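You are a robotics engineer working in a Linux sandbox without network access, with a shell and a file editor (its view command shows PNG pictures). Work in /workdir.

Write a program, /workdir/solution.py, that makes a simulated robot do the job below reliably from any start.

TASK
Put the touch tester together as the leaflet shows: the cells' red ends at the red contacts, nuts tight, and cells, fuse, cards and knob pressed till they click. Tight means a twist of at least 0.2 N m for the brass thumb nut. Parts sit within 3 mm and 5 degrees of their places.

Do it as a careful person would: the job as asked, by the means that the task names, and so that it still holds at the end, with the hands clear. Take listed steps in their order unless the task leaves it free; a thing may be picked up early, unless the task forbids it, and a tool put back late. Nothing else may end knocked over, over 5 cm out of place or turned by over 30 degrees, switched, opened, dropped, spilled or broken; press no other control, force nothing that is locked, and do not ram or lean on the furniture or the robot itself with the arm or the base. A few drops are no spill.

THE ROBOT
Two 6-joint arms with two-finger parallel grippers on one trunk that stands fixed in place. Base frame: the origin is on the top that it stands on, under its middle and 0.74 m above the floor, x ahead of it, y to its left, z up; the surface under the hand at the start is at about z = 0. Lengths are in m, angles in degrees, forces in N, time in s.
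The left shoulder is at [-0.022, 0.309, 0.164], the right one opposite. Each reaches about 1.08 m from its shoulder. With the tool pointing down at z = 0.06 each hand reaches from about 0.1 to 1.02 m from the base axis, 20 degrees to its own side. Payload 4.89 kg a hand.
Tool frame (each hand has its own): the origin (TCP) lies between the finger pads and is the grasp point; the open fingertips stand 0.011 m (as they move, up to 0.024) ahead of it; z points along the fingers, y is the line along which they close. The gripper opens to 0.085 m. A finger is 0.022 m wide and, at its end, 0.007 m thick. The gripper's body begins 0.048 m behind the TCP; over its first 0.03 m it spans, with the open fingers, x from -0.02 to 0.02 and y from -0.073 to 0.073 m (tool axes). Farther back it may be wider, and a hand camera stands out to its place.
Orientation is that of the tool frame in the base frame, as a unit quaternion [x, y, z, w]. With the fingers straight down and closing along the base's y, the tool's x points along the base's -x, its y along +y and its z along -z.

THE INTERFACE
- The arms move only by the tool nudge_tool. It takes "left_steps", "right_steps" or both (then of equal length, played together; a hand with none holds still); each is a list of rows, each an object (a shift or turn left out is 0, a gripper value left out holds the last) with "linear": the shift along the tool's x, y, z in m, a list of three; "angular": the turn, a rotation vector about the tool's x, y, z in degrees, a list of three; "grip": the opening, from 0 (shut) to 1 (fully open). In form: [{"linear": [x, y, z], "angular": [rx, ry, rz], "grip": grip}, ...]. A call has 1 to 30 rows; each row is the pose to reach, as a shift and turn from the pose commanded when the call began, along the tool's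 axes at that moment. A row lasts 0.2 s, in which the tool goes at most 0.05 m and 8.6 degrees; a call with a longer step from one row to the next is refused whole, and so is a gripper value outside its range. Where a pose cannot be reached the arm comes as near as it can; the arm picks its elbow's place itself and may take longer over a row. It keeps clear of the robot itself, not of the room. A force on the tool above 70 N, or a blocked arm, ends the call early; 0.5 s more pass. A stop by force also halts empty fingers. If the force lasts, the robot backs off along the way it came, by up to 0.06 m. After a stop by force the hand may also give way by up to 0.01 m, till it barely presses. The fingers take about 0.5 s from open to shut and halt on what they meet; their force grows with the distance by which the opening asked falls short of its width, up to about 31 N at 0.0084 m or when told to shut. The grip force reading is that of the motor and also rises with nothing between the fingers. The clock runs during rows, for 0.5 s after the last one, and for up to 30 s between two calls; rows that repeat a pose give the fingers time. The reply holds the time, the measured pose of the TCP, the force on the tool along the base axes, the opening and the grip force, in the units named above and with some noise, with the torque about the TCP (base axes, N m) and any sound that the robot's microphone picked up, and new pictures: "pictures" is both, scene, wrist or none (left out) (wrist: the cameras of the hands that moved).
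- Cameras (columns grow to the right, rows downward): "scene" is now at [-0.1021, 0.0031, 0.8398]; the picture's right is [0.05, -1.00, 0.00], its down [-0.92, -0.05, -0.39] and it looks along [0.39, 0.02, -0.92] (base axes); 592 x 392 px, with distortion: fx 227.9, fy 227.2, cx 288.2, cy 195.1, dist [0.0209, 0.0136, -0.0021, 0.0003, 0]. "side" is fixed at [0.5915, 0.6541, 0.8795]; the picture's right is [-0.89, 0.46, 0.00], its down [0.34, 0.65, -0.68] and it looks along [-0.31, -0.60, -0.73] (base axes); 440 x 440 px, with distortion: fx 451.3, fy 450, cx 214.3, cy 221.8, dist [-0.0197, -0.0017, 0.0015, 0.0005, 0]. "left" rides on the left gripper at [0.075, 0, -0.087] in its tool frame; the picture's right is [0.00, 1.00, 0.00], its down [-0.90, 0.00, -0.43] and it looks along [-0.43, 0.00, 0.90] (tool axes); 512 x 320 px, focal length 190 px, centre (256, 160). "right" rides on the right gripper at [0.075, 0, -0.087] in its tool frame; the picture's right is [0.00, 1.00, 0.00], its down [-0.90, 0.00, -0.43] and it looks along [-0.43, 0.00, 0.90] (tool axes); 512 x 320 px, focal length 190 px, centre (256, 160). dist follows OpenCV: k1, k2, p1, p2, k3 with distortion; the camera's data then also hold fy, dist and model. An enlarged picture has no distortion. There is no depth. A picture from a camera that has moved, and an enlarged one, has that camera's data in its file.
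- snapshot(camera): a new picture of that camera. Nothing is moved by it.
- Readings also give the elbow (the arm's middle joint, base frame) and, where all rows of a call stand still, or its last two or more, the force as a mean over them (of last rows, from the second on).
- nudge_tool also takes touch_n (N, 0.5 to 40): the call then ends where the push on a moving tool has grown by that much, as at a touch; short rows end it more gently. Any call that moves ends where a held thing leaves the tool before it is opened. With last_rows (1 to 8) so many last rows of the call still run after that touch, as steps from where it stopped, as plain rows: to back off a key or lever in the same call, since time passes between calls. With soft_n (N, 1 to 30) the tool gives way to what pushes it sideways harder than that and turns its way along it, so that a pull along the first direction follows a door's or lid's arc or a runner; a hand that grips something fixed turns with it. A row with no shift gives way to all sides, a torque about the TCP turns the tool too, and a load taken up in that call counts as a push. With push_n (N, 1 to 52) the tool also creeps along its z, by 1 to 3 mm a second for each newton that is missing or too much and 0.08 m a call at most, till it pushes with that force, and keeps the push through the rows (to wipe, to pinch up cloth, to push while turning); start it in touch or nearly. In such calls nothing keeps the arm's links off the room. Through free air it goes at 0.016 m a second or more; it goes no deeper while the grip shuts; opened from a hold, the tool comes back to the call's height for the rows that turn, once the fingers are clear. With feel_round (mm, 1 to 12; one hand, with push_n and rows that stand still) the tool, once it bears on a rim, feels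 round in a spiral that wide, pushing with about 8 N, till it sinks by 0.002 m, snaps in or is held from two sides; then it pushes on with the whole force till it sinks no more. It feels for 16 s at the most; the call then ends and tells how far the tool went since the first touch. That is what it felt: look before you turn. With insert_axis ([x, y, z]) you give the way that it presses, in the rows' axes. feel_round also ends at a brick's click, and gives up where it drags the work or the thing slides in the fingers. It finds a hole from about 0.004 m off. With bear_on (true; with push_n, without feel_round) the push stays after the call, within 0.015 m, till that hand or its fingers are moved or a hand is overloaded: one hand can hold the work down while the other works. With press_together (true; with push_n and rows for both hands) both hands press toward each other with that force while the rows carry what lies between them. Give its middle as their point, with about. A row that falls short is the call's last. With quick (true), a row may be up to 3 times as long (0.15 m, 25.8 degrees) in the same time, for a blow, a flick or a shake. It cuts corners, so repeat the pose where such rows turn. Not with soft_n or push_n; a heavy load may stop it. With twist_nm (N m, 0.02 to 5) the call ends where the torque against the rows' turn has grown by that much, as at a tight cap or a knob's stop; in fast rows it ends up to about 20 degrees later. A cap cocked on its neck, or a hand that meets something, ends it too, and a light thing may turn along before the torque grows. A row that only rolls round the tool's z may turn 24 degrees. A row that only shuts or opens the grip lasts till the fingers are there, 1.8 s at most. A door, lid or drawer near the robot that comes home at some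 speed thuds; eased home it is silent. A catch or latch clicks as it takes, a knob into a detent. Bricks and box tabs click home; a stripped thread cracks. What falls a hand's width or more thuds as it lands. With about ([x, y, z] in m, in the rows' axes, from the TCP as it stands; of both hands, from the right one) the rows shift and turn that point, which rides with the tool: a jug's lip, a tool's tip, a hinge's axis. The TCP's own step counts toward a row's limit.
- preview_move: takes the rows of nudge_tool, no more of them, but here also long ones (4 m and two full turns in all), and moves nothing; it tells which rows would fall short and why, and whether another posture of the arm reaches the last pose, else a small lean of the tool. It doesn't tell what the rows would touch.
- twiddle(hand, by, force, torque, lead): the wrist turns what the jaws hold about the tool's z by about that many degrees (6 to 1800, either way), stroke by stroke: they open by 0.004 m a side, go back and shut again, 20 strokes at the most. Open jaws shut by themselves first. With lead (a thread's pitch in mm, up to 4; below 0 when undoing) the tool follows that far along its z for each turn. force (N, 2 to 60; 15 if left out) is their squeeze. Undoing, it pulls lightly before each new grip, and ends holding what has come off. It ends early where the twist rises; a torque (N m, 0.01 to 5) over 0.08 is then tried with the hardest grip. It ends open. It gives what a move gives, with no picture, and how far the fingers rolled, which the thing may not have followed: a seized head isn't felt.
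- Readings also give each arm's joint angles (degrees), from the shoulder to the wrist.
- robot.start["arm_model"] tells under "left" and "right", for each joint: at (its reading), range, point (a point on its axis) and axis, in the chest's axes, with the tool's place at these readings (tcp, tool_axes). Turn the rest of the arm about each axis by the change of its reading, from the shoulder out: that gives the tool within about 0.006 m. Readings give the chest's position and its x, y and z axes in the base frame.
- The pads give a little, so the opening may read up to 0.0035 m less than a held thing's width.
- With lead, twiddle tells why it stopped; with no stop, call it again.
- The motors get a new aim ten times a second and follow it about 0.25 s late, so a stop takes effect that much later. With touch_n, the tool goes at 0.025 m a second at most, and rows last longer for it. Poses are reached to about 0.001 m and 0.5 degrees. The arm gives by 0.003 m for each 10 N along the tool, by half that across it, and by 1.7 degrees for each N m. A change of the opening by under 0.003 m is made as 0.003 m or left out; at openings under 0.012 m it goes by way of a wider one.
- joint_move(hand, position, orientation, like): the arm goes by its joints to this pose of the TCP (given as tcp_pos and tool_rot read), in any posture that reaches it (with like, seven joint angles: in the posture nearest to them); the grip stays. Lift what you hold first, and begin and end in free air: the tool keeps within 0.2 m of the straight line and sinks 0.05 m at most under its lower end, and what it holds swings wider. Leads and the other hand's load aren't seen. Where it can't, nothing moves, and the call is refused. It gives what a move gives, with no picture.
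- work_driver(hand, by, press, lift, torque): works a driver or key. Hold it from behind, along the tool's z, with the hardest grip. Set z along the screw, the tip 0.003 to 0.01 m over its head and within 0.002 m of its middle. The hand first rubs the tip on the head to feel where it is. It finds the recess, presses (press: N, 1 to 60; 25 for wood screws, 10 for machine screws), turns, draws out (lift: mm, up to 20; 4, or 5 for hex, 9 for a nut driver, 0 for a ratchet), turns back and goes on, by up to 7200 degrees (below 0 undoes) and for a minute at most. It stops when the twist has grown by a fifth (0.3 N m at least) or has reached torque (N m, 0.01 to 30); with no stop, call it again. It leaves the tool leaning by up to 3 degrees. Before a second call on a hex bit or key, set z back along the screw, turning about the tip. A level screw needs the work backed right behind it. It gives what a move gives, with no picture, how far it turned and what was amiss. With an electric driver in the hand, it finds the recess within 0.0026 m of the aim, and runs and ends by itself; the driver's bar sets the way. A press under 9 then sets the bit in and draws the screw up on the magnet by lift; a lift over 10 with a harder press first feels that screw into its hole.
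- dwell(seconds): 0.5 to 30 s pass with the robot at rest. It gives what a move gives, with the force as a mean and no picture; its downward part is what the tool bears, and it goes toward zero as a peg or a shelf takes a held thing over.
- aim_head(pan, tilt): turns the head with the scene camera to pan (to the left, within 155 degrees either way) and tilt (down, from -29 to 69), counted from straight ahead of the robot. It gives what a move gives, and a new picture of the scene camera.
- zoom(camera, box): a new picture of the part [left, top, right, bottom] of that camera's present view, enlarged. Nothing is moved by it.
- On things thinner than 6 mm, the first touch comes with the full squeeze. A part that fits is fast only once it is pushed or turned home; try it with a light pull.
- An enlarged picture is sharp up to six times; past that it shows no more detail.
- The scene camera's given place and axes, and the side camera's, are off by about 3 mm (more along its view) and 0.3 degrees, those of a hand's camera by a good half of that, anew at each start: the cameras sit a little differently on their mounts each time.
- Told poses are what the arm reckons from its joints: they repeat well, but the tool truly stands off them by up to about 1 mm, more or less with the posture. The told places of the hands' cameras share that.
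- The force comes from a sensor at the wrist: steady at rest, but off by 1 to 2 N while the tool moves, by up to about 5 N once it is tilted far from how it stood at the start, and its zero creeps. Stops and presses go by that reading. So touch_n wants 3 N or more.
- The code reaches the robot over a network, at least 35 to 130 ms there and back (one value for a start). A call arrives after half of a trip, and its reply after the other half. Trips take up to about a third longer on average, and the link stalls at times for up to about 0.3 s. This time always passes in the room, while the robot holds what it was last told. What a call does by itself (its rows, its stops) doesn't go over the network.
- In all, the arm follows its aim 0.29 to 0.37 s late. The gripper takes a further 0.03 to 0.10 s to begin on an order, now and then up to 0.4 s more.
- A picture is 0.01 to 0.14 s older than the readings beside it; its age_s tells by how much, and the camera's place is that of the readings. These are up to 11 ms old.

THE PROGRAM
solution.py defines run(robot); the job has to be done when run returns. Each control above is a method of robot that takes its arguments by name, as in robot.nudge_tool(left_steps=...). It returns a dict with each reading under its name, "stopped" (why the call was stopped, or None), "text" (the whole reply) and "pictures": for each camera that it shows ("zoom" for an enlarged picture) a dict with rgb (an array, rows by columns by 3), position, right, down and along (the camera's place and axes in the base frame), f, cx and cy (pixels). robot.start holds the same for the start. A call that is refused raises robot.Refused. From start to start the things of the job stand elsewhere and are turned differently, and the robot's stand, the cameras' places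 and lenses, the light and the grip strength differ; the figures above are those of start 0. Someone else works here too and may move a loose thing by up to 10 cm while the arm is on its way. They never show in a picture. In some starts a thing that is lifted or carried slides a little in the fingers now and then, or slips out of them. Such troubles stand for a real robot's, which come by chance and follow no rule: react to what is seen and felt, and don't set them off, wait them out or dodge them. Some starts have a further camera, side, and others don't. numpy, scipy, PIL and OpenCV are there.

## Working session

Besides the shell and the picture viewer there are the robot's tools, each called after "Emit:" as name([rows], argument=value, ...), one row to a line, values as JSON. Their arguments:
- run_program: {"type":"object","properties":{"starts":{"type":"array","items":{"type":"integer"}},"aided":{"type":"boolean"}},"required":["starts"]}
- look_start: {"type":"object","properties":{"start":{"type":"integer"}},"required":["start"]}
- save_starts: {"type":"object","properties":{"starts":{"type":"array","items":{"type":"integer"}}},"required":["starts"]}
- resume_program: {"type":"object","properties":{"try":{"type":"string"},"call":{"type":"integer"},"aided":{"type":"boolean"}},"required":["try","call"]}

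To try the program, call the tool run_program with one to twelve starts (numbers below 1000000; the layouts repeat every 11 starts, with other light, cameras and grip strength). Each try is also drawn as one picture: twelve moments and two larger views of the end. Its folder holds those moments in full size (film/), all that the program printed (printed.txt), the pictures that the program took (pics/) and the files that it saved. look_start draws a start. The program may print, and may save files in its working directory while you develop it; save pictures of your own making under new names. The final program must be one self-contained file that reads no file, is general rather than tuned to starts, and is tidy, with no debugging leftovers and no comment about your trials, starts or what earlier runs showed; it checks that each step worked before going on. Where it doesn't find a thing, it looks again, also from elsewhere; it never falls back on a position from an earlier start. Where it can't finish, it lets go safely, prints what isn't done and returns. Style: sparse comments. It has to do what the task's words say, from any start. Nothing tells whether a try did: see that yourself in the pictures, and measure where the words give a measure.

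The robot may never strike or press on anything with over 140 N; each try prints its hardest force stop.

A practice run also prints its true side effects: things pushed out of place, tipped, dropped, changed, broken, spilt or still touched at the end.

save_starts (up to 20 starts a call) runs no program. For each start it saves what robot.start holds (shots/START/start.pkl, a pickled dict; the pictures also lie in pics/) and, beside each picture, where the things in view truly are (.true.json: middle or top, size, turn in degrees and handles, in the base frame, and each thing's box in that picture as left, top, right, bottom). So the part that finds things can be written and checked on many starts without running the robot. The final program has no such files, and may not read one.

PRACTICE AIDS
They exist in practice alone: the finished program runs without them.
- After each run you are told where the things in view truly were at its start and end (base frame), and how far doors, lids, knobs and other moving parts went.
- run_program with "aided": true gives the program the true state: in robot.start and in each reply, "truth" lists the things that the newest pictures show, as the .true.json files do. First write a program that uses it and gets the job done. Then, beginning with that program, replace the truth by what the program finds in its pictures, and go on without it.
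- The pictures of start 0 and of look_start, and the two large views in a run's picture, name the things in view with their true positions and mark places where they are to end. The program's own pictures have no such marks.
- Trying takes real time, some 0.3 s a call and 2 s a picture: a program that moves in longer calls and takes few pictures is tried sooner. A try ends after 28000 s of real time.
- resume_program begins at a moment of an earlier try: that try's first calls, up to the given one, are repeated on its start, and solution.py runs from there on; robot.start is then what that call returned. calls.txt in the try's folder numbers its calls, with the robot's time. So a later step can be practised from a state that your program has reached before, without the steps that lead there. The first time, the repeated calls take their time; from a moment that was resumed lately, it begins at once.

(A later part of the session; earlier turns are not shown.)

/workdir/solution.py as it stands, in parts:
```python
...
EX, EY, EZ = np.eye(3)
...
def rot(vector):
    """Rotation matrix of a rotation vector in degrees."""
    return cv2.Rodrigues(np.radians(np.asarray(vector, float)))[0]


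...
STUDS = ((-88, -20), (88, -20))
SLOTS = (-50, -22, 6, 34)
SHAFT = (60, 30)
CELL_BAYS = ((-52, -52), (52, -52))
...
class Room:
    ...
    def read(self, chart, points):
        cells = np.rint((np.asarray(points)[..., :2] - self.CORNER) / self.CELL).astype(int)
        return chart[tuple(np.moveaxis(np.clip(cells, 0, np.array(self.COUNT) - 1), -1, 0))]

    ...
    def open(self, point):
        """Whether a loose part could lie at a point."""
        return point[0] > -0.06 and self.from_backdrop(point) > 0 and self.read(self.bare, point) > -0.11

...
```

Emit:
run_program(starts=[160,161,162,163,164,165,166,167,168,169,170,171])

```text
start 160: the program ran to its end; ended at 1459 s after 801 calls; force stops 0; side effects: none; picture: runs/072_start160/film.png
truly, at the start (base frame, m): touch tester chassis middle [0.296, -0.053, 0.026], turned -100.0 degrees; main board middle [0.087, -0.216, 0.031], turned -170.0 degrees; tester cover middle [0.329, 0.231, 0.014], turned 90.0 degrees; cell middle [0.355, -0.543, 0.009], turned -104.0 degrees; cell middle [0.428, -0.395, 0.009], turned 78.0 degrees; fuse middle [0.385, -0.245, 0.003], turned 77.0 degrees; brass thumb nut middle [0.096, 0.298, 0.007], turned 39.0 degrees; brass thumb nut middle [0.173, 0.187, 0.007], turned -100.0 degrees; round knob middle [0.192, 0.453, 0.008], turned 48.0 degrees; red model card middle [0.308, -0.242, 0.026], turned -90.0 degrees; blue model card middle [0.308, -0.338, 0.026], turned -90.0 degrees; yellow model card middle [0.308, -0.306, 0.026], turned -90.0 degrees; white model card middle [0.308, -0.211, 0.026], turned -90.0 degrees; sealed cragfil carton middle [0.617, -0.485, 0.052], turned -92.0 degrees; sealed cragfil carton middle [0.621, -0.355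, 0.052], turned -89.0 degrees; sealed cragfil carton middle [0.623, -0.61, 0.052], turned -88.0 degrees
truly, at the end (base frame, m): touch tester chassis middle [0.295, -0.053, 0.026], turned -100.0 degrees; main board middle [0.325, -0.058, 0.034], turned -100.0 degrees; tester cover middle [0.295, -0.053, 0.05], turned -100.0 degrees; cell middle [0.235, -0.095, 0.021], turned -100.0 degrees; cell middle [0.253, 0.007, 0.021], turned -99.0 degrees; fuse middle [0.244, -0.044, 0.021], turned -100.0 degrees; brass thumb nut middle [0.261, -0.136, 0.046], turned 30.0 degrees; brass thumb nut middle [0.29, 0.038, 0.046], turned -117.0 degrees; round knob middle [0.315, -0.117, 0.049], turned -60.0 degrees; red model card middle [0.334, -0.008, 0.041], turned -100.0 degrees; blue model card middle [0.329, -0.036, 0.041], turned -100.0 degrees; yellow model card middle [0.324, -0.064, 0.041], turned -100.0 degrees; white model card middle [0.32, -0.091, 0.041], turned -100.0 degrees; sealed ampelvo carton middle [0.615, 0.515, 0.051], turned -90.0 degrees; sealed cragfil carton middle [0.617, -0.485, 0.052], turned -92.0 degrees; sealed cragfil carton middle [0.623, -0.61, 0.052], turned -88.0 degrees
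Trying again: the cell is no longer where it was.
Trying again: the nut slipped out of the fingers.

start 161: the program ran to its end; ended at 1454 s after 790 calls; force stops 0; side effects: none; picture: runs/072_start161/film.png
truly, at the start (base frame, m): touch tester chassis middle [0.22, 0.141, 0.026], turned -84.0 degrees; main board middle [0.124, -0.093, 0.025], turned -174.0 degrees; tester cover middle [0.297, 0.407, 0.014], turned 77.0 degrees; cell middle [0.11, -0.201, 0.009], turned 25.0 degrees; cell middle [0.249, -0.305, 0.009], turned -34.0 degrees; fuse middle [0.247, -0.076, 0.008], turned 0.0 degrees; brass thumb nut middle [0.257, 0.572, 0.007], turned 31.0 degrees; brass thumb nut middle [0.339, 0.57, 0.007], turned -79.0 degrees; round knob middle [0.382, 0.62, 0.008], turned 126.0 degrees; red model card middle [0.373, 0.02, 0.026], turned -90.0 degrees; blue model card middle [0.372, -0.076, 0.026], turned -90.0 degrees; yellow model card middle [0.372, -0.044, 0.026], turned -90.0 degrees; white model card middle [0.373, 0.051, 0.026], turned -90.0 degrees; tester leaflet middle [0.531, 0.162, 0.133], turned -87.0 degrees; slotted card holder middle [0.372, -0.013, 0.009], turned -90.0 degrees; ribbed board rest middle [0.213, -0.075, 0.007], turned -90.0 degrees
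truly, at the end (base frame, m): touch tester chassis middle [0.218, 0.142, 0.026], turned -84.0 degrees; main board middle [0.247, 0.146, 0.034], turned -84.0 degrees; tester cover middle [0.217, 0.143, 0.05], turned -83.0 degrees; cell middle [0.172, 0.085, 0.021], turned -84.0 degrees; cell middle [0.16, 0.188, 0.021], turned -84.0 degrees; fuse middle [0.166, 0.137, 0.021], turned -84.0 degrees; brass thumb nut middle [0.208, 0.053, 0.046], turned -103.0 degrees; brass thumb nut middle [0.188, 0.228, 0.046], turned 168.0 degrees; round knob middle [0.254, 0.087, 0.049], turned 11.0 degrees; red model card middle [0.242, 0.196, 0.041], turned -84.0 degrees; blue model card middle [0.245, 0.168, 0.041], turned -83.0 degrees; yellow model card middle [0.248, 0.14, 0.041], turned -84.0 degrees; white model card middle [0.251, 0.112, 0.041], turned -83.0 degrees; sealed ampelvo carton middle [0.611, 0.46, 0.051], turned -92.0 degrees; sealed ampelvo carton middle [0.619, 0.59, 0.051], turned -88.0 degrees; sealed cragfil carton middle [0.623, -0.41, 0.052], turned -88.0 degrees
Trying again: the fingers met something beside the fuse.

start 162: the program ran to its end; ended at 1590 s after 932 calls; force stops 0; side effects: none; picture: runs/072_start162/film.png
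truly, at the start (base frame, m): touch tester chassis middle [0.229, 0.039, 0.026], turned -10.0 degrees; main board middle [0.096, -0.174, 0.02], turned 118.0 degrees; tester cover middle [0.234, 0.28, 0.014], turned -94.0 degrees; cell middle [0.401, -0.417, 0.009], turned -133.0 degrees; cell middle [0.416, -0.243, 0.009], turned 23.0 degrees; fuse middle [0.383, -0.155, 0.003], turned -159.0 degrees; brass thumb nut middle [0.01, 0.276, 0.007], turned 50.0 degrees; brass thumb nut middle [0.243, 0.55, 0.007], turned -168.0 degrees; round knob middle [0.161, 0.482, 0.008], turned 78.0 degrees; red model card middle [0.308, -0.142, 0.026], turned -90.0 degrees; blue model card middle [0.308, -0.238, 0.026], turned -90.0 degrees; yellow model card middle [0.308, -0.206, 0.026], turned -90.0 degrees; white model card middle [0.308, -0.111, 0.026], turned -90.0 degrees; tester leaflet middle [0.56, 0.04, 0.133], turned -78.0 degrees; sealed cragfil carton middle [0.617, -0.385, 0.052], turned -92.0 degrees; sealed cragfil carton middle [0.621, -0.255, 0.052], turned -89.0 degrees
truly, at the end (base frame, m): touch tester chassis middle [0.228, 0.041, 0.026], turned -11.0 degrees; main board middle [0.234, 0.07, 0.034], turned -11.0 degrees; tester cover middle [0.228, 0.041, 0.05], turned -11.0 degrees; cell middle [0.27, -0.02, 0.021], turned -11.0 degrees; cell middle [0.167, 0.0, 0.021], turned -11.0 degrees; fuse middle [0.218, -0.01, 0.021], turned -11.0 degrees; brass thumb nut middle [0.311, 0.004, 0.046], turned 107.0 degrees; brass thumb nut middle [0.138, 0.038, 0.046], turned 64.0 degrees; round knob middle [0.293, 0.059, 0.049], turned -28.0 degrees; red model card middle [0.185, 0.08, 0.041], turned -11.0 degrees; blue model card middle [0.212, 0.074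, 0.041], turned -11.0 degrees; yellow model card middle [0.239, 0.069, 0.041], turned -11.0 degrees; white model card middle [0.267, 0.064, 0.041], turned -11.0 degrees; sealed ampelvo carton middle [0.619, 0.49, 0.051], turned -88.0 degrees; sealed cragfil carton middle [0.623, -0.51, 0.052], turned -88.0 degrees; sealed ampelvo carton middle [0.615, 0.615, 0.051], turned -90.0 degrees
Trying again: the cell slipped out of the fingers.
Trying again: the fuse slipped out of the fingers.
Trying again: the fuse does not seem to sit in its seat.
Trying again: there is no way to the nut.

start 163: the program ran to its end; ended at 1488 s after 801 calls; force stops 0; side effects: none; picture: runs/072_start163/film.png
truly, at the start (base frame, m): touch tester chassis middle [0.257, 0.155, 0.026], turned 81.0 degrees; main board middle [0.142, -0.101, 0.026], turned -10.0 degrees; tester cover middle [0.247, 0.406, 0.014], turned -96.0 degrees; cell middle [0.126, -0.243, 0.013], turned -18.0 degrees; cell middle [0.47, -0.149, 0.009], turned 165.0 degrees; fuse middle [0.378, -0.039, 0.003], turned 79.0 degrees; brass thumb nut middle [0.217, 0.6, 0.007], turned -49.0 degrees; brass thumb nut middle [0.465, 0.462, 0.007], turned -16.0 degrees; round knob middle [0.323, 0.587, 0.008], turned -56.0 degrees; red model card middle [0.308, -0.038, 0.026], turned -84.0 degrees; blue model card middle [0.318, -0.134, 0.026], turned -84.0 degrees; yellow model card middle [0.315, -0.102, 0.026], turned -84.0 degrees; white model card middle [0.305, -0.007, 0.026], turned -84.0 degrees; sealed ampelvo carton middle [0.611, 0.46, 0.051], turned -92.0 degrees; sealed ampelvo carton middle [0.619, 0.59, 0.051], turned -88.0 degrees; tester leaflet middle [0.559, 0.165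, 0.133], turned -94.0 degrees
truly, at the end (base frame, m): touch tester chassis middle [0.256, 0.156, 0.026], turned 81.0 degrees; main board middle [0.227, 0.161, 0.034], turned 81.0 degrees; tester cover middle [0.257, 0.156, 0.05], turned 81.0 degrees; cell middle [0.315, 0.199, 0.021], turned 81.0 degrees; cell middle [0.299, 0.097, 0.021], turned 81.0 degrees; fuse middle [0.307, 0.148, 0.021], turned -98.0 degrees; brass thumb nut middle [0.262, 0.066, 0.046], turned -178.0 degrees; brass thumb nut middle [0.29, 0.24, 0.046], turned -60.0 degrees; round knob middle [0.236, 0.22, 0.049], turned 166.0 degrees; red model card middle [0.219, 0.112, 0.041], turned -99.0 degrees; blue model card middle [0.223, 0.139, 0.041], turned -99.0 degrees; yellow model card middle [0.228, 0.167, 0.041], turned -100.0 degrees; white model card middle [0.232, 0.194, 0.041], turned -99.0 degrees; sealed ampelvo carton middle [0.611, 0.46, 0.051], turned -92.0 degrees; sealed ampelvo carton middle [0.619, 0.59, 0.051], turned -88.0 degrees; sealed cragfil carton middle [0.623, -0.41, 0.052], turned -88.0 degrees

start 164: the program ran to its end; ended at 1527 s after 803 calls; force stops 0; side effects: none; picture: runs/072_start164/film.png
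truly, at the start (base frame, m): touch tester chassis middle [0.295, -0.161, 0.026], turned -94.0 degrees; main board middle [0.069, -0.584, 0.02], turned 84.0 degrees; tester cover middle [0.224, 0.131, 0.014], turned -110.0 degrees; cell middle [0.301, -0.588, 0.009], turned -41.0 degrees; cell middle [0.471, -0.497, 0.009], turned 83.0 degrees; fuse middle [0.386, -0.306, 0.003], turned -26.0 degrees; brass thumb nut middle [0.209, 0.341, 0.007], turned -160.0 degrees; brass thumb nut middle [0.46, 0.211, 0.007], turned -62.0 degrees; round knob middle [0.168, 0.292, 0.008], turned 54.0 degrees; red model card middle [0.304, -0.35, 0.026], turned -91.0 degrees; blue model card middle [0.303, -0.446, 0.026], turned -91.0 degrees; yellow model card middle [0.304, -0.414, 0.026], turned -91.0 degrees; white model card middle [0.304, -0.319, 0.026], turned -91.0 degrees; tester leaflet middle [0.553, -0.156, 0.133], turned -79.0 degrees; sealed cragfil carton middle [0.621, -0.455, 0.052], turned -89.0 degrees; sealed ampelvo carton middle [0.611, 0.16, 0.051], turned -92.0 degrees
truly, at the end (base frame, m): touch tester chassis middle [0.292, -0.162, 0.026], turned -94.0 degrees; main board middle [0.322, -0.165, 0.034], turned -94.0 degrees; tester cover middle [0.291, -0.162, 0.05], turned -94.0 degrees; cell middle [0.244, -0.106, 0.021], turned -94.0 degrees; cell middle [0.236, -0.21, 0.021], turned -94.0 degrees; fuse middle [0.24, -0.158, 0.021], turned -95.0 degrees; brass thumb nut middle [0.279, -0.073, 0.046], turned 146.0 degrees; brass thumb nut middle [0.265, -0.248, 0.046], turned 156.0 degrees; round knob middle [0.317, -0.224, 0.049], turned 165.0 degrees; red model card middle [0.326, -0.115, 0.041], turned -95.0 degrees; blue model card middle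 [0.323, -0.143, 0.041], turned -94.0 degrees; yellow model card middle [0.321, -0.17, 0.041], turned -94.0 degrees; white model card middle [0.319, -0.198, 0.041], turned -94.0 degrees; sealed cragfil carton middle [0.617, -0.585, 0.052], turned -93.0 degrees; sealed cragfil carton middle [0.621, -0.455, 0.052], turned -89.0 degrees; slotted card holder middle [0.304, -0.382, 0.009], turned -90.0 degrees
Trying again: the cell slipped out of the fingers.

start 165: the program ran to its end; ended at 1294 s after 730 calls; force stops 0; side effects: none; picture: runs/072_start165/film.png
truly, at the start (base frame, m): touch tester chassis middle [0.29, -0.072, 0.026], turned 2.0 degrees; main board middle [0.388, -0.285, 0.018], turned 83.0 degrees; tester cover middle [0.19, 0.16, 0.014], turned -80.0 degrees; cell middle [0.349, -0.478, 0.009], turned 29.0 degrees; cell middle [0.434, -0.414, 0.009], turned 166.0 degrees; brass thumb nut middle [0.171, 0.34, 0.007], turned 112.0 degrees; brass thumb nut middle [0.262, 0.338, 0.007], turned 140.0 degrees; round knob middle [0.218, 0.45, 0.008], turned -176.0 degrees; red model card middle [0.308, -0.242, 0.026], turned -90.0 degrees; blue model card middle [0.308, -0.338, 0.026], turned -90.0 degrees; yellow model card middle [0.308, -0.306, 0.026], turned -90.0 degrees; white model card middle [0.308, -0.211, 0.026], turned -90.0 degrees; tester leaflet middle [0.583, -0.031, 0.133], turned -81.0 degrees; sealed cragfil carton middle [0.623, -0.61, 0.052], turned -88.0 degrees; sealed cragfil carton middle [0.617, -0.485, 0.052], turned -92.0 degrees; sealed ampelvo carton middle [0.611, 0.26, 0.051], turned -91.0 degrees
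truly, at the end (base frame, m): touch tester chassis middle [0.289, -0.069, 0.026], turned 2.0 degrees; main board middle [0.288, -0.039, 0.034], turned 2.0 degrees; tester cover middle [0.289, -0.07, 0.05], turned 3.0 degrees; cell middle [0.343, -0.119, 0.021], turned 2.0 degrees; cell middle [0.239, -0.124, 0.021], turned 2.0 degrees; brass thumb nut middle [0.202, -0.093, 0.046], turned 75.0 degrees; brass thumb nut middle [0.378, -0.086, 0.046], turned 88.0 degrees; round knob middle [0.348, -0.037, 0.049], turned 167.0 degrees; red model card middle [0.238, -0.041, 0.041], turned 2.0 degrees; blue model card middle [0.266, -0.04, 0.041], turned 2.0 degrees; yellow model card middle [0.294, -0.039, 0.041], turned 2.0 degrees; white model card middle [0.322, -0.038, 0.041], turned 2.0 degrees; sealed ampelvo carton middle [0.615, 0.515, 0.051], turned -90.0 degrees; sealed cragfil carton middle [0.617, -0.485, 0.052], turned -92.0 degrees; sealed cragfil carton middle [0.623, -0.61, 0.052], turned -88.0 degrees; cell rest middle [0.253, -0.425, 0.007], turned -90.0 degrees

start 166: the program ran to its end; ended at 1330 s after 726 calls; force stops 0; side effects: none; picture: runs/072_start166/film.png
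truly, at the start (base frame, m): touch tester chassis middle [0.218, 0.006, 0.026], turned -18.0 degrees; main board middle [0.04, -0.215, 0.028], turned -3.0 degrees; tester cover middle [0.218, 0.249, 0.014], turned -88.0 degrees; cell middle [0.288, -0.458, 0.009], turned -126.0 degrees; cell middle [0.345, -0.406, 0.009], turned 40.0 degrees; fuse middle [0.362, -0.248, 0.003], turned 127.0 degrees; brass thumb nut middle [0.288, 0.418, 0.007], turned -91.0 degrees; brass thumb nut middle [0.24, 0.515, 0.007], turned -4.0 degrees; round knob middle [0.349, 0.426, 0.008], turned -157.0 degrees; red model card middle [0.247, -0.183, 0.026], turned -87.0 degrees; blue model card middle [0.252, -0.278, 0.026], turned -87.0 degrees; yellow model card middle [0.25, -0.246, 0.026], turned -87.0 degrees; white model card middle [0.246, -0.151, 0.026], turned -87.0 degrees; tester leaflet middle [0.514, 0.012, 0.133], turned -104.0 degrees; sealed cragfil carton middle [0.567, -0.435, 0.052], turned -92.0 degrees; sealed cragfil carton middle [0.571, -0.305, 0.052], turned -89.0 degrees
truly, at the end (base frame, m): touch tester chassis middle [0.218, 0.007, 0.026], turned -18.0 degrees; main board middle [0.228, 0.035, 0.034], turned -18.0 degrees; tester cover middle [0.218, 0.007, 0.05], turned -19.0 degrees; cell middle [0.251, -0.059, 0.021], turned -18.0 degrees; cell middle [0.152, -0.026, 0.021], turned -18.0 degrees; fuse middle [0.201, -0.042, 0.021], turned -18.0 degrees; brass thumb nut middle [0.295, -0.04, 0.046], turned -174.0 degrees; brass thumb nut middle [0.128, 0.016, 0.046], turned -128.0 degrees; round knob middle [0.284, 0.016, 0.049], turned 127.0 degrees; red model card middle [0.18, 0.051, 0.041], turned -19.0 degrees; blue model card middle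 [0.207, 0.042, 0.041], turned -18.0 degrees; yellow model card middle [0.233, 0.033, 0.041], turned -19.0 degrees; white model card middle [0.259, 0.024, 0.041], turned -18.0 degrees; sealed ampelvo carton middle [0.565, 0.565, 0.051], turned -90.0 degrees; sealed cragfil carton middle [0.573, -0.56, 0.052], turned -88.0 degrees; sealed ampelvo carton middle [0.569, 0.44, 0.051], turned -88.0 degrees
Trying again: there is no way to the board.

start 167: the program ran to its end; ended at 1304 s after 751 calls; force stops 0; side effects: none; picture: runs/072_start167/film.png
truly, at the start (base frame, m): touch tester chassis middle [0.308, 0.058, 0.026], turned -82.0 degrees; main board middle [0.083, -0.174, 0.026], turned -84.0 degrees; tester cover middle [0.309, 0.31, 0.014], turned -7.0 degrees; cell middle [0.16, -0.343, 0.009], turned 65.0 degrees; cell middle [0.254, -0.208, 0.009], turned 116.0 degrees; fuse middle [0.293, -0.132, 0.003], turned -85.0 degrees; brass thumb nut middle [0.355, 0.555, 0.007], turned 74.0 degrees; brass thumb nut middle [0.376, 0.473, 0.007], turned 126.0 degrees; round knob middle [0.199, 0.441, 0.008], turned -107.0 degrees; red model card middle [0.387, -0.147, 0.026], turned -82.0 degrees; blue model card middle [0.401, -0.242, 0.026], turned -82.0 degrees; yellow model card middle [0.396, -0.21, 0.026], turned -82.0 degrees; white model card middle [0.382, -0.116, 0.026], turned -82.0 degrees; sealed cragfil carton middle [0.621, -0.255, 0.052], turned -89.0 degrees; sealed cragfil carton middle [0.617, -0.385, 0.052], turned -93.0 degrees; tester leaflet middle [0.559, 0.029, 0.133], turned -94.0 degrees
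truly, at the end (base frame, m): touch tester chassis middle [0.307, 0.059, 0.026], turned -81.0 degrees; main board middle [0.337, 0.063, 0.034], turned -81.0 degrees; tester cover middle [0.307, 0.058, 0.05], turned -81.0 degrees; cell middle [0.248, 0.103, 0.021], turned -81.0 degrees; cell middle [0.263, 0.0, 0.021], turned -81.0 degrees; fuse middle [0.256, 0.051, 0.021], turned -82.0 degrees; brass thumb nut middle [0.274, 0.143, 0.046], turned -25.0 degrees; brass thumb nut middle [0.3, -0.031, 0.046], turned 36.0 degrees; round knob middle [0.346, 0.004, 0.049], turned 173.0 degrees; red model card middle [0.329, 0.112, 0.041], turned -81.0 degrees; blue model card middle [0.333, 0.085, 0.041], turned -81.0 degrees; yellow model card middle [0.338, 0.057, 0.041], turned -81.0 degrees; white model card middle [0.342, 0.029, 0.041], turned -81.0 degrees; sealed ampelvo carton middle [0.619, 0.49, 0.051], turned -88.0 degrees; sealed cragfil carton middle [0.623, -0.51, 0.052], turned -88.0 degrees; sealed ampelvo carton middle [0.615, 0.615, 0.051], turned -90.0 degrees
Trying again: the blue card slipped out of the fingers.

start 168: the program ran to its end; ended at 1458 s after 807 calls; force stops 0; side effects: none; picture: runs/072_start168/film.png
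truly, at the start (base frame, m): touch tester chassis middle [0.3, 0.01, 0.026], turned -91.0 degrees; main board middle [0.111, -0.165, 0.018], turned -88.0 degrees; tester cover middle [0.329, 0.267, 0.014], turned -13.0 degrees; cell middle [0.189, -0.377, 0.009], turned 67.0 degrees; cell middle [0.323, -0.445, 0.011], turned -66.0 degrees; fuse middle [0.434, -0.132, 0.003], turned 59.0 degrees; brass thumb nut middle [0.062, 0.19, 0.007], turned 105.0 degrees; brass thumb nut middle [0.22, 0.449, 0.007], turned 23.0 degrees; round knob middle [0.116, 0.317, 0.008], turned 15.0 degrees; red model card middle [0.322, -0.204, 0.026], turned -88.0 degrees; blue model card middle [0.326, -0.3, 0.026], turned -88.0 degrees; yellow model card middle [0.324, -0.268, 0.026], turned -88.0 degrees; white model card middle [0.32, -0.173, 0.026], turned -88.0 degrees; tester leaflet middle [0.574, -0.006, 0.133], turned -89.0 degrees; sealed cragfil carton middle [0.617, -0.435, 0.052], turned -92.0 degrees; sealed cragfil carton middle [0.623, -0.56, 0.052], turned -88.0 degrees
truly, at the end (base frame, m): touch tester chassis middle [0.299, 0.01, 0.026], turned -91.0 degrees; main board middle [0.329, 0.009, 0.034], turned -91.0 degrees; tester cover middle [0.299, 0.009, 0.05], turned -91.0 degrees; cell middle [0.248, 0.063, 0.021], turned -91.0 degrees; fuse middle [0.247, 0.011, 0.021], turned -91.0 degrees; brass thumb nut middle [0.281, 0.099, 0.046], turned 130.0 degrees; brass thumb nut middle [0.277, -0.077, 0.046], turned -36.0 degrees; round knob middle [0.328, -0.051, 0.049], turned 9.0 degrees; red model card middle [0.33, 0.059, 0.041], turned -91.0 degrees; blue model card middle [0.33, 0.032, 0.041], turned -91.0 degrees; yellow model card middle [0.329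, 0.003, 0.041], turned -91.0 degrees; white model card middle [0.329, -0.024, 0.041], turned -91.0 degrees; sealed ampelvo carton middle [0.615, 0.565, 0.051], turned -90.0 degrees; cell rest middle [0.362, -0.388, 0.007], turned -81.0 degrees; sealed cragfil carton middle [0.623, -0.56, 0.052], turned -88.0 degrees; sealed cragfil carton middle [0.617, -0.435, 0.052], turned -92.0 degrees
Trying again: the nut did not come between the pads.

start 169: the program ran to its end; ended at 1529 s after 834 calls; force stops 0; side effects: none; picture: runs/072_start169/film.png
truly, at the start (base frame, m): touch tester chassis middle [0.306, -0.057, 0.026], turned 178.0 degrees; main board middle [0.068, -0.134, 0.028], turned -146.0 degrees; tester cover middle [0.198, 0.223, 0.014], turned -171.0 degrees; cell middle [0.303, -0.42, 0.013], turned -3.0 degrees; cell middle [0.402, -0.4, 0.009], turned 12.0 degrees; fuse middle [0.358, -0.265, 0.003], turned -152.0 degrees; brass thumb nut middle [0.194, 0.394, 0.007], turned -33.0 degrees; brass thumb nut middle [0.319, 0.423, 0.007], turned -95.0 degrees; round knob middle [0.403, 0.342, 0.008], turned 100.0 degrees; red model card middle [0.3, -0.245, 0.026], turned -94.0 degrees; blue model card middle [0.294, -0.34, 0.026], turned -94.0 degrees; yellow model card middle [0.296, -0.308, 0.026], turned -94.0 degrees; white model card middle [0.302, -0.214, 0.026], turned -94.0 degrees; sealed cragfil carton middle [0.617, -0.485, 0.052], turned -92.0 degrees; tester leaflet middle [0.592, -0.062, 0.133], turned -84.0 degrees; sealed cragfil carton middle [0.621, -0.355, 0.052], turned -89.0 degrees
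truly, at the end (base frame, m): touch tester chassis middle [0.306, -0.055, 0.026], turned 177.0 degrees; main board middle [0.304, -0.085, 0.034], turned 177.0 degrees; tester cover middle [0.306, -0.055, 0.05], turned 177.0 degrees; cell middle [0.256, -0.001, 0.021], turned 177.0 degrees; cell middle [0.36, -0.006, 0.021], turned 177.0 degrees; fuse middle [0.308, -0.003, 0.021], turned -2.0 degrees; brass thumb nut middle [0.395, -0.04, 0.046], turned -78.0 degrees; brass thumb nut middle [0.219, -0.031, 0.046], turned 160.0 degrees; round knob middle [0.245, -0.083, 0.049], turned 59.0 degrees; red model card middle [0.355, -0.088, 0.041], turned -3.0 degrees; blue model card middle [0.325, -0.086, 0.041], turned -3.0 degrees; yellow model card middle [0.299, -0.085, 0.041], turned -3.0 degrees; white model card middle [0.271, -0.084, 0.041], turned -3.0 degrees; sealed ampelvo carton middle [0.615, 0.515, 0.051], turned -90.0 degrees; sealed cragfil carton middle [0.617, -0.485, 0.052], turned -92.0 degrees; cell rest middle [0.287, -0.417, 0.007], turned -96.0 degrees
Trying again: the fingers met something beside the cell.
Trying again: the nut does not seem to sit in its seat.

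start 170: the program ran to its end; ended at 1373 s after 801 calls; force stops 0; side effects: none; picture: runs/072_start170/film.png
truly, at the start (base frame, m): touch tester chassis middle [0.175, -0.152, 0.026], turned -168.0 degrees; main board middle [0.199, -0.512, 0.031], turned 4.0 degrees; tester cover middle [0.244, 0.132, 0.014], turned -102.0 degrees; cell middle [0.231, -0.612, 0.009], turned 132.0 degrees; cell middle [0.336, -0.578, 0.009], turned 18.0 degrees; fuse middle [0.347, -0.464, 0.003], turned -13.0 degrees; brass thumb nut middle [0.071, 0.237, 0.007], turned 60.0 degrees; brass thumb nut middle [0.32, 0.313, 0.007], turned 165.0 degrees; round knob middle [0.383, 0.223, 0.008], turned 109.0 degrees; red model card middle [0.362, -0.235, 0.026], turned -88.0 degrees; blue model card middle [0.365, -0.331, 0.026], turned -88.0 degrees; yellow model card middle [0.364, -0.299, 0.026], turned -88.0 degrees; white model card middle [0.36, -0.204, 0.026], turned -88.0 degrees; tester leaflet middle [0.531, -0.146, 0.133], turned -88.0 degrees; sealed ampelvo carton middle [0.611, 0.16, 0.051], turned -91.0 degrees; cell rest middle [0.207, -0.525, 0.007], turned -101.0 degrees
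truly, at the end (base frame, m): touch tester chassis middle [0.175, -0.152, 0.026], turned -167.0 degrees; main board middle [0.181, -0.181, 0.034], turned -166.0 degrees; tester cover middle [0.175, -0.153, 0.05], turned -167.0 degrees; cell middle [0.213, -0.09, 0.021], turned -166.0 degrees; fuse middle [0.162, -0.102, 0.021], turned 13.0 degrees; brass thumb nut middle [0.256, -0.112, 0.046], turned 55.0 degrees; brass thumb nut middle [0.084, -0.153, 0.046], turned 83.0 degrees; round knob middle [0.123, -0.196, 0.049], turned 63.0 degrees; red model card middle [0.23, -0.17, 0.041], turned 14.0 degrees; blue model card middle [0.202, -0.176, 0.041], turned 14.0 degrees; yellow model card middle [0.175, -0.183, 0.041], turned 14.0 degrees; white model card middle [0.148, -0.189, 0.041], turned 14.0 degrees; sealed cragfil carton middle [0.617, -0.585, 0.052], turned -92.0 degrees; sealed cragfil carton middle [0.621, -0.455, 0.052], turned -89.0 degrees; sealed ampelvo carton middle [0.615, 0.415, 0.051], turned -90.0 degrees; cell rest middle [0.207, -0.525, 0.007], turned -101.0 degrees
Trying again: the right arm was stopped on its way: stopped in row 8 (right hand): the held thing left the tool; the commanded pose is now the measured one.
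Trying again: the right arm was stopped on its way: stopped in row 10 (right hand): the held thing left the tool; the commanded pose is now the measured one.

start 171: the program ran to its end; ended at 1370 s after 710 calls; force stops 0; side effects: none; picture: runs/072_start171/film.png
truly, at the start (base frame, m): touch tester chassis middle [0.296, -0.053, 0.026], turned -100.0 degrees; main board middle [0.087, -0.216, 0.031], turned -170.0 degrees; tester cover middle [0.329, 0.231, 0.014], turned 90.0 degrees; cell middle [0.355, -0.543, 0.009], turned -104.0 degrees; cell middle [0.428, -0.395, 0.009], turned 78.0 degrees; fuse middle [0.385, -0.245, 0.003], turned 77.0 degrees; brass thumb nut middle [0.096, 0.298, 0.007], turned 39.0 degrees; brass thumb nut middle [0.173, 0.187, 0.007], turned -100.0 degrees; round knob middle [0.192, 0.453, 0.008], turned 48.0 degrees; red model card middle [0.308, -0.242, 0.026], turned -90.0 degrees; blue model card middle [0.308, -0.338, 0.026], turned -90.0 degrees; yellow model card middle [0.308, -0.306, 0.026], turned -90.0 degrees; white model card middle [0.308, -0.211, 0.026], turned -90.0 degrees; tester leaflet middle [0.588, -0.051, 0.133], turned -87.0 degrees; sealed cragfil carton middle [0.617, -0.485, 0.052], turned -92.0 degrees; sealed cragfil carton middle [0.623, -0.61, 0.052], turned -88.0 degrees
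truly, at the end (base frame, m): touch tester chassis middle [0.295, -0.053, 0.026], turned -99.0 degrees; main board middle [0.324, -0.058, 0.034], turned -99.0 degrees; tester cover middle [0.294, -0.053, 0.05], turned -99.0 degrees; cell middle [0.235, -0.096, 0.021], turned -99.0 degrees; cell middle [0.252, 0.007, 0.021], turned -99.0 degrees; fuse middle [0.243, -0.044, 0.021], turned -99.0 degrees; brass thumb nut middle [0.261, -0.136, 0.046], turned -152.0 degrees; brass thumb nut middle [0.289, 0.037, 0.046], turned -106.0 degrees; round knob middle [0.314, -0.117, 0.049], turned -67.0 degrees; red model card middle [0.332, -0.008, 0.041], turned -99.0 degrees; blue model card middle [0.327, -0.036, 0.041], turned -99.0 degrees; yellow model card middle [0.323, -0.063, 0.041], turned -99.0 degrees; white model card middle [0.318, -0.091, 0.041], turned -99.0 degrees; sealed ampelvo carton middle [0.615, 0.515, 0.051], turned -90.0 degrees; sealed cragfil carton middle [0.617, -0.485, 0.052], turned -92.0 degrees; sealed cragfil carton middle [0.623, -0.61, 0.052], turned -88.0 degrees
```

```bash
cd /workdir && python exp/check.py 072 "165 0.289 -0.069 2; 168 0.299 0.010 -91; 170 0.175 -0.152 -167; 162 0.228 0.041 -11; 169 0.306 -0.055 177; 167 0.307 0.059 -81; 160 0.295 -0.053 -100; 161 0.218 0.142 -84; 163 0.256 0.156 81; 164 0.292 -0.162 -94; 166 0.218 0.007 -18; 171 0.295 -0.053 -99"
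```

```text
165 ['296', '309', '312', '316', '328']
168 ['261', '271', '319', '322', '337']
170 ['286', '297', '342', '345', '349', '360']
162 ['276', '326', '329', '346', '351', '358', '361', '378', '381', '396', '410', '413', '476', '479', '494', '528']
169 ['288', '337', '340', '344', '356']
167 ['233', '244', '296', '299', '303', '314']
160 ['283', '331', '334', '338', '349']
161 ['369', '372', '387']
163 ['317', '320', '336', '339', '355']
164 ['312', '323', '369', '372', '387']
166 ['258', '307', '310', '325']
171 ['226', '238', '286', '289', '305']
```

View /workdir/v/c0.png

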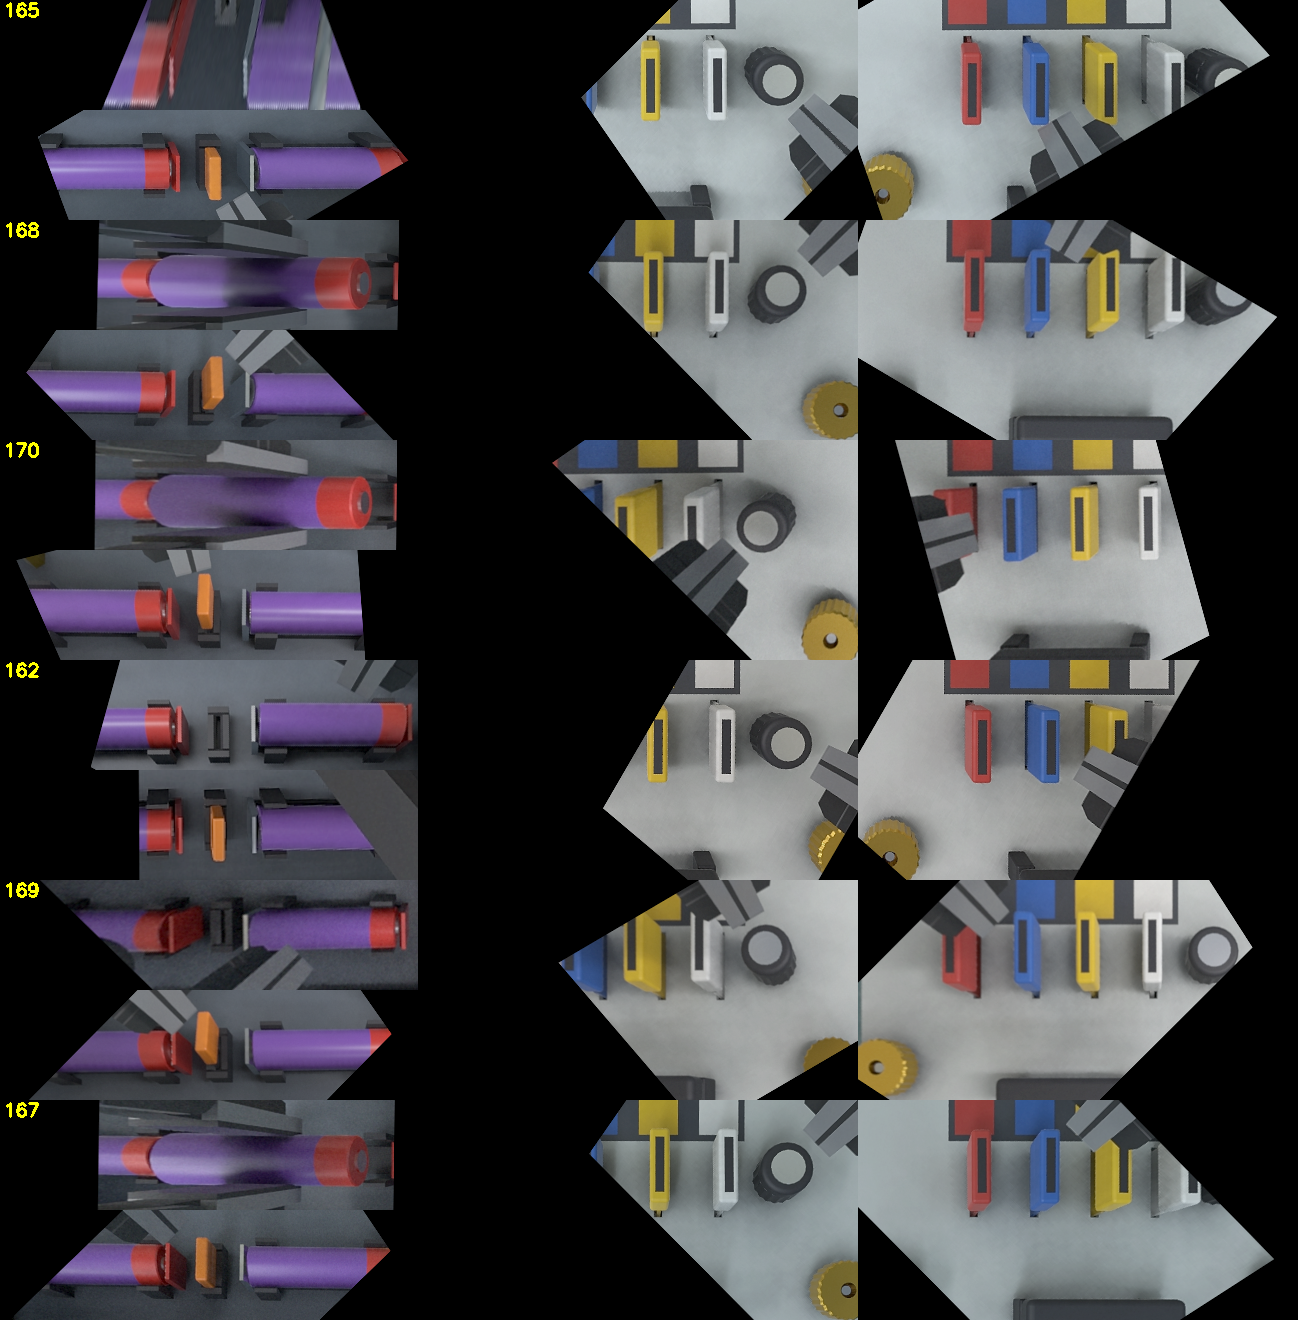

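View /workdir/v/c1.png

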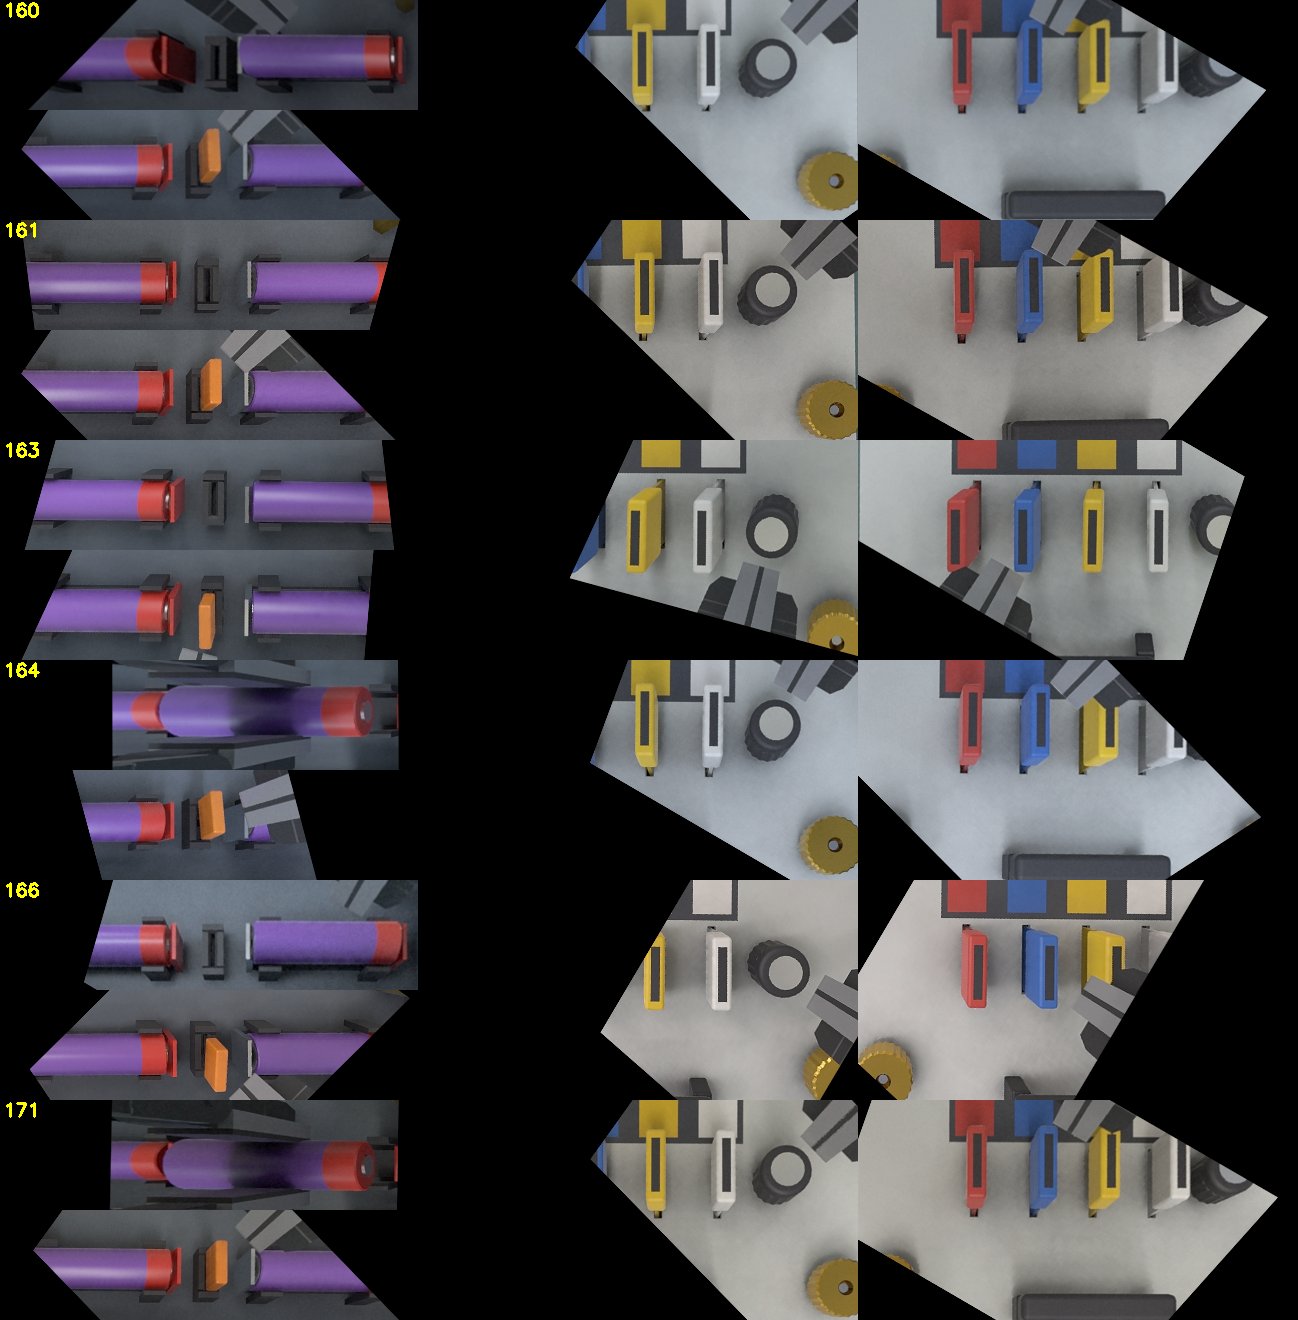

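```bash
cd /workdir && python - <<'E'
import numpy as np
# chassis x y yaw | board | cover | cells | fuse | nuts | knob | cards   (true end poses, mm)
R={
160:"295 -53 -100|325 -58|295 -53|235 -95,253 7|244 -44|261 -136,290 38|315 -117|334 -8,329 -36,324 -64,320 -91",
161:"218 142 -84|247 146|217 143|172 85,160 188|166 137|208 53,188 228|254 87|242 196,245 168,248 140,251 112",
162:"228 41 -11|234 70|228 41|270 -20,167 0|218 -10|311 4,138 38|293 59|185 80,212 74,239 69,267 64",
163:"256 156 81|227 161|257 156|315 199,299 97|307 148|262 66,290 240|236 220|219 112,223 139,228 167,232 194",
164:"292 -162 -94|322 -165|291 -162|244 -106,236 -210|240 -158|279 -73,265 -248|317 -224|326 -115,323 -143,321 -170,319 -198",
165:"289 -69 2|288 -39|289 -70|343 -119,239 -124||202 -93,378 -86|348 -37|238 -41,266 -40,294 -39,322 -38",
166:"218 7 -18|228 35|218 7|251 -59,152 -26|201 -42|295 -40,128 16|284 16|180 51,207 42,233 33,259 24",
167:"307 59 -81|337 63|307 58|248 103,263 0|256 51|274 143,300 -31|346 4|329 112,333 85,338 57,342 29",
168:"299 10 -91|329 9|299 9|248 63|247 11|281 99,277 -77|328 -51|330 59,330 32,329 3,329 -24",
169:"306 -55 177|304 -85|306 -55|256 -1,360 -6|308 -3|395 -40,219 -31|245 -83|355 -88,325 -86,299 -85,271 -84",
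170:"175 -152 -167|181 -181|175 -153|213 -90|162 -102|256 -112,84 -153|123 -196|230 -170,202 -176,175 -183,148 -189",
171:"295 -53 -99|324 -58|294 -53|235 -96,252 7|243 -44|261 -136,289 37|314 -117|332 -8,327 -36,323 -63,318 -91"}
exec(open('/workdir/exp/off.py').read().split('def loadsurvey')[0])
seats=[[(0,30)],[(0,0)],CELL_BAYS,[(0,-52)],STUDS,[SHAFT],[(x,30) for x in SLOTS]]
for s,r in R.items():
    f=r.split('|'); x,y,a=map(float,f[0].split()); M=rot(EZ*a)[:2,:2]; e=[]
    for g,ss in zip(f[1:],seats):
        for p in filter(None,g.split(',')):
            q=M.T@(np.array(p.split(),float)-(x,y)); e.append(min(np.linalg.norm(q-np.array(t)) for t in ss))
    print(s,'worst mm',round(max(e),1))
E
cmp solution.py sol_072.py && cmp solution.py runs/072_start171/solution.py && echo same
grep -n "open(\|pickle\|truth\|import \|print(" solution.py; grep -n -i "start [0-9]\|trial\|layout\|run [0-9]\|debug\|TODO" solution.py; python -m pyflakes solution.py 2>&1 | head; awk 'length>135' solution.py | wc -l; head -20 solution.py
```

```text
160 worst mm 1.5
161 worst mm 1.5
162 worst mm 0.9
163 worst mm 1.0
164 worst mm 1.0
165 worst mm 1.2
166 worst mm 1.2
167 worst mm 1.1
168 worst mm 1.0
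169 worst mm 1.4
170 worst mm 1.5
171 worst mm 1.3
same
2:import collections
3:import copy
4:import itertools
5:import math
7:import cv2
8:import numpy as np
9:from scipy.spatial import ConvexHull
10:from scipy.spatial.transform import Rotation
1469:    def open(self, point):
1604:            return self.room.open(point) and letdowns(point) < 3
2499:                print(f"Trying again: {setback}.")
2566:                print(f"In leaving: {setback}.")
2575:        print(f"Stopped: {trouble}. Not fitted: {', '.join(name for name, _ in job.pending)}.")
python3.13: No module named pyflakes
1
"""Assembles the touch tester with two arms, guided by the hand cameras."""
import collections
import copy
import itertools
import math

import cv2
import numpy as np
from scipy.spatial import ConvexHull
from scipy.spatial.transform import Rotation

MM = 0.001
EX, EY, EZ = np.eye(3)
DOWN = np.diag([-1.0, 1.0, -1.0])


# ---------------------------------------------------------------- poses

def rot(vector):
    """Rotation matrix of a rotation vector in degrees."""
```

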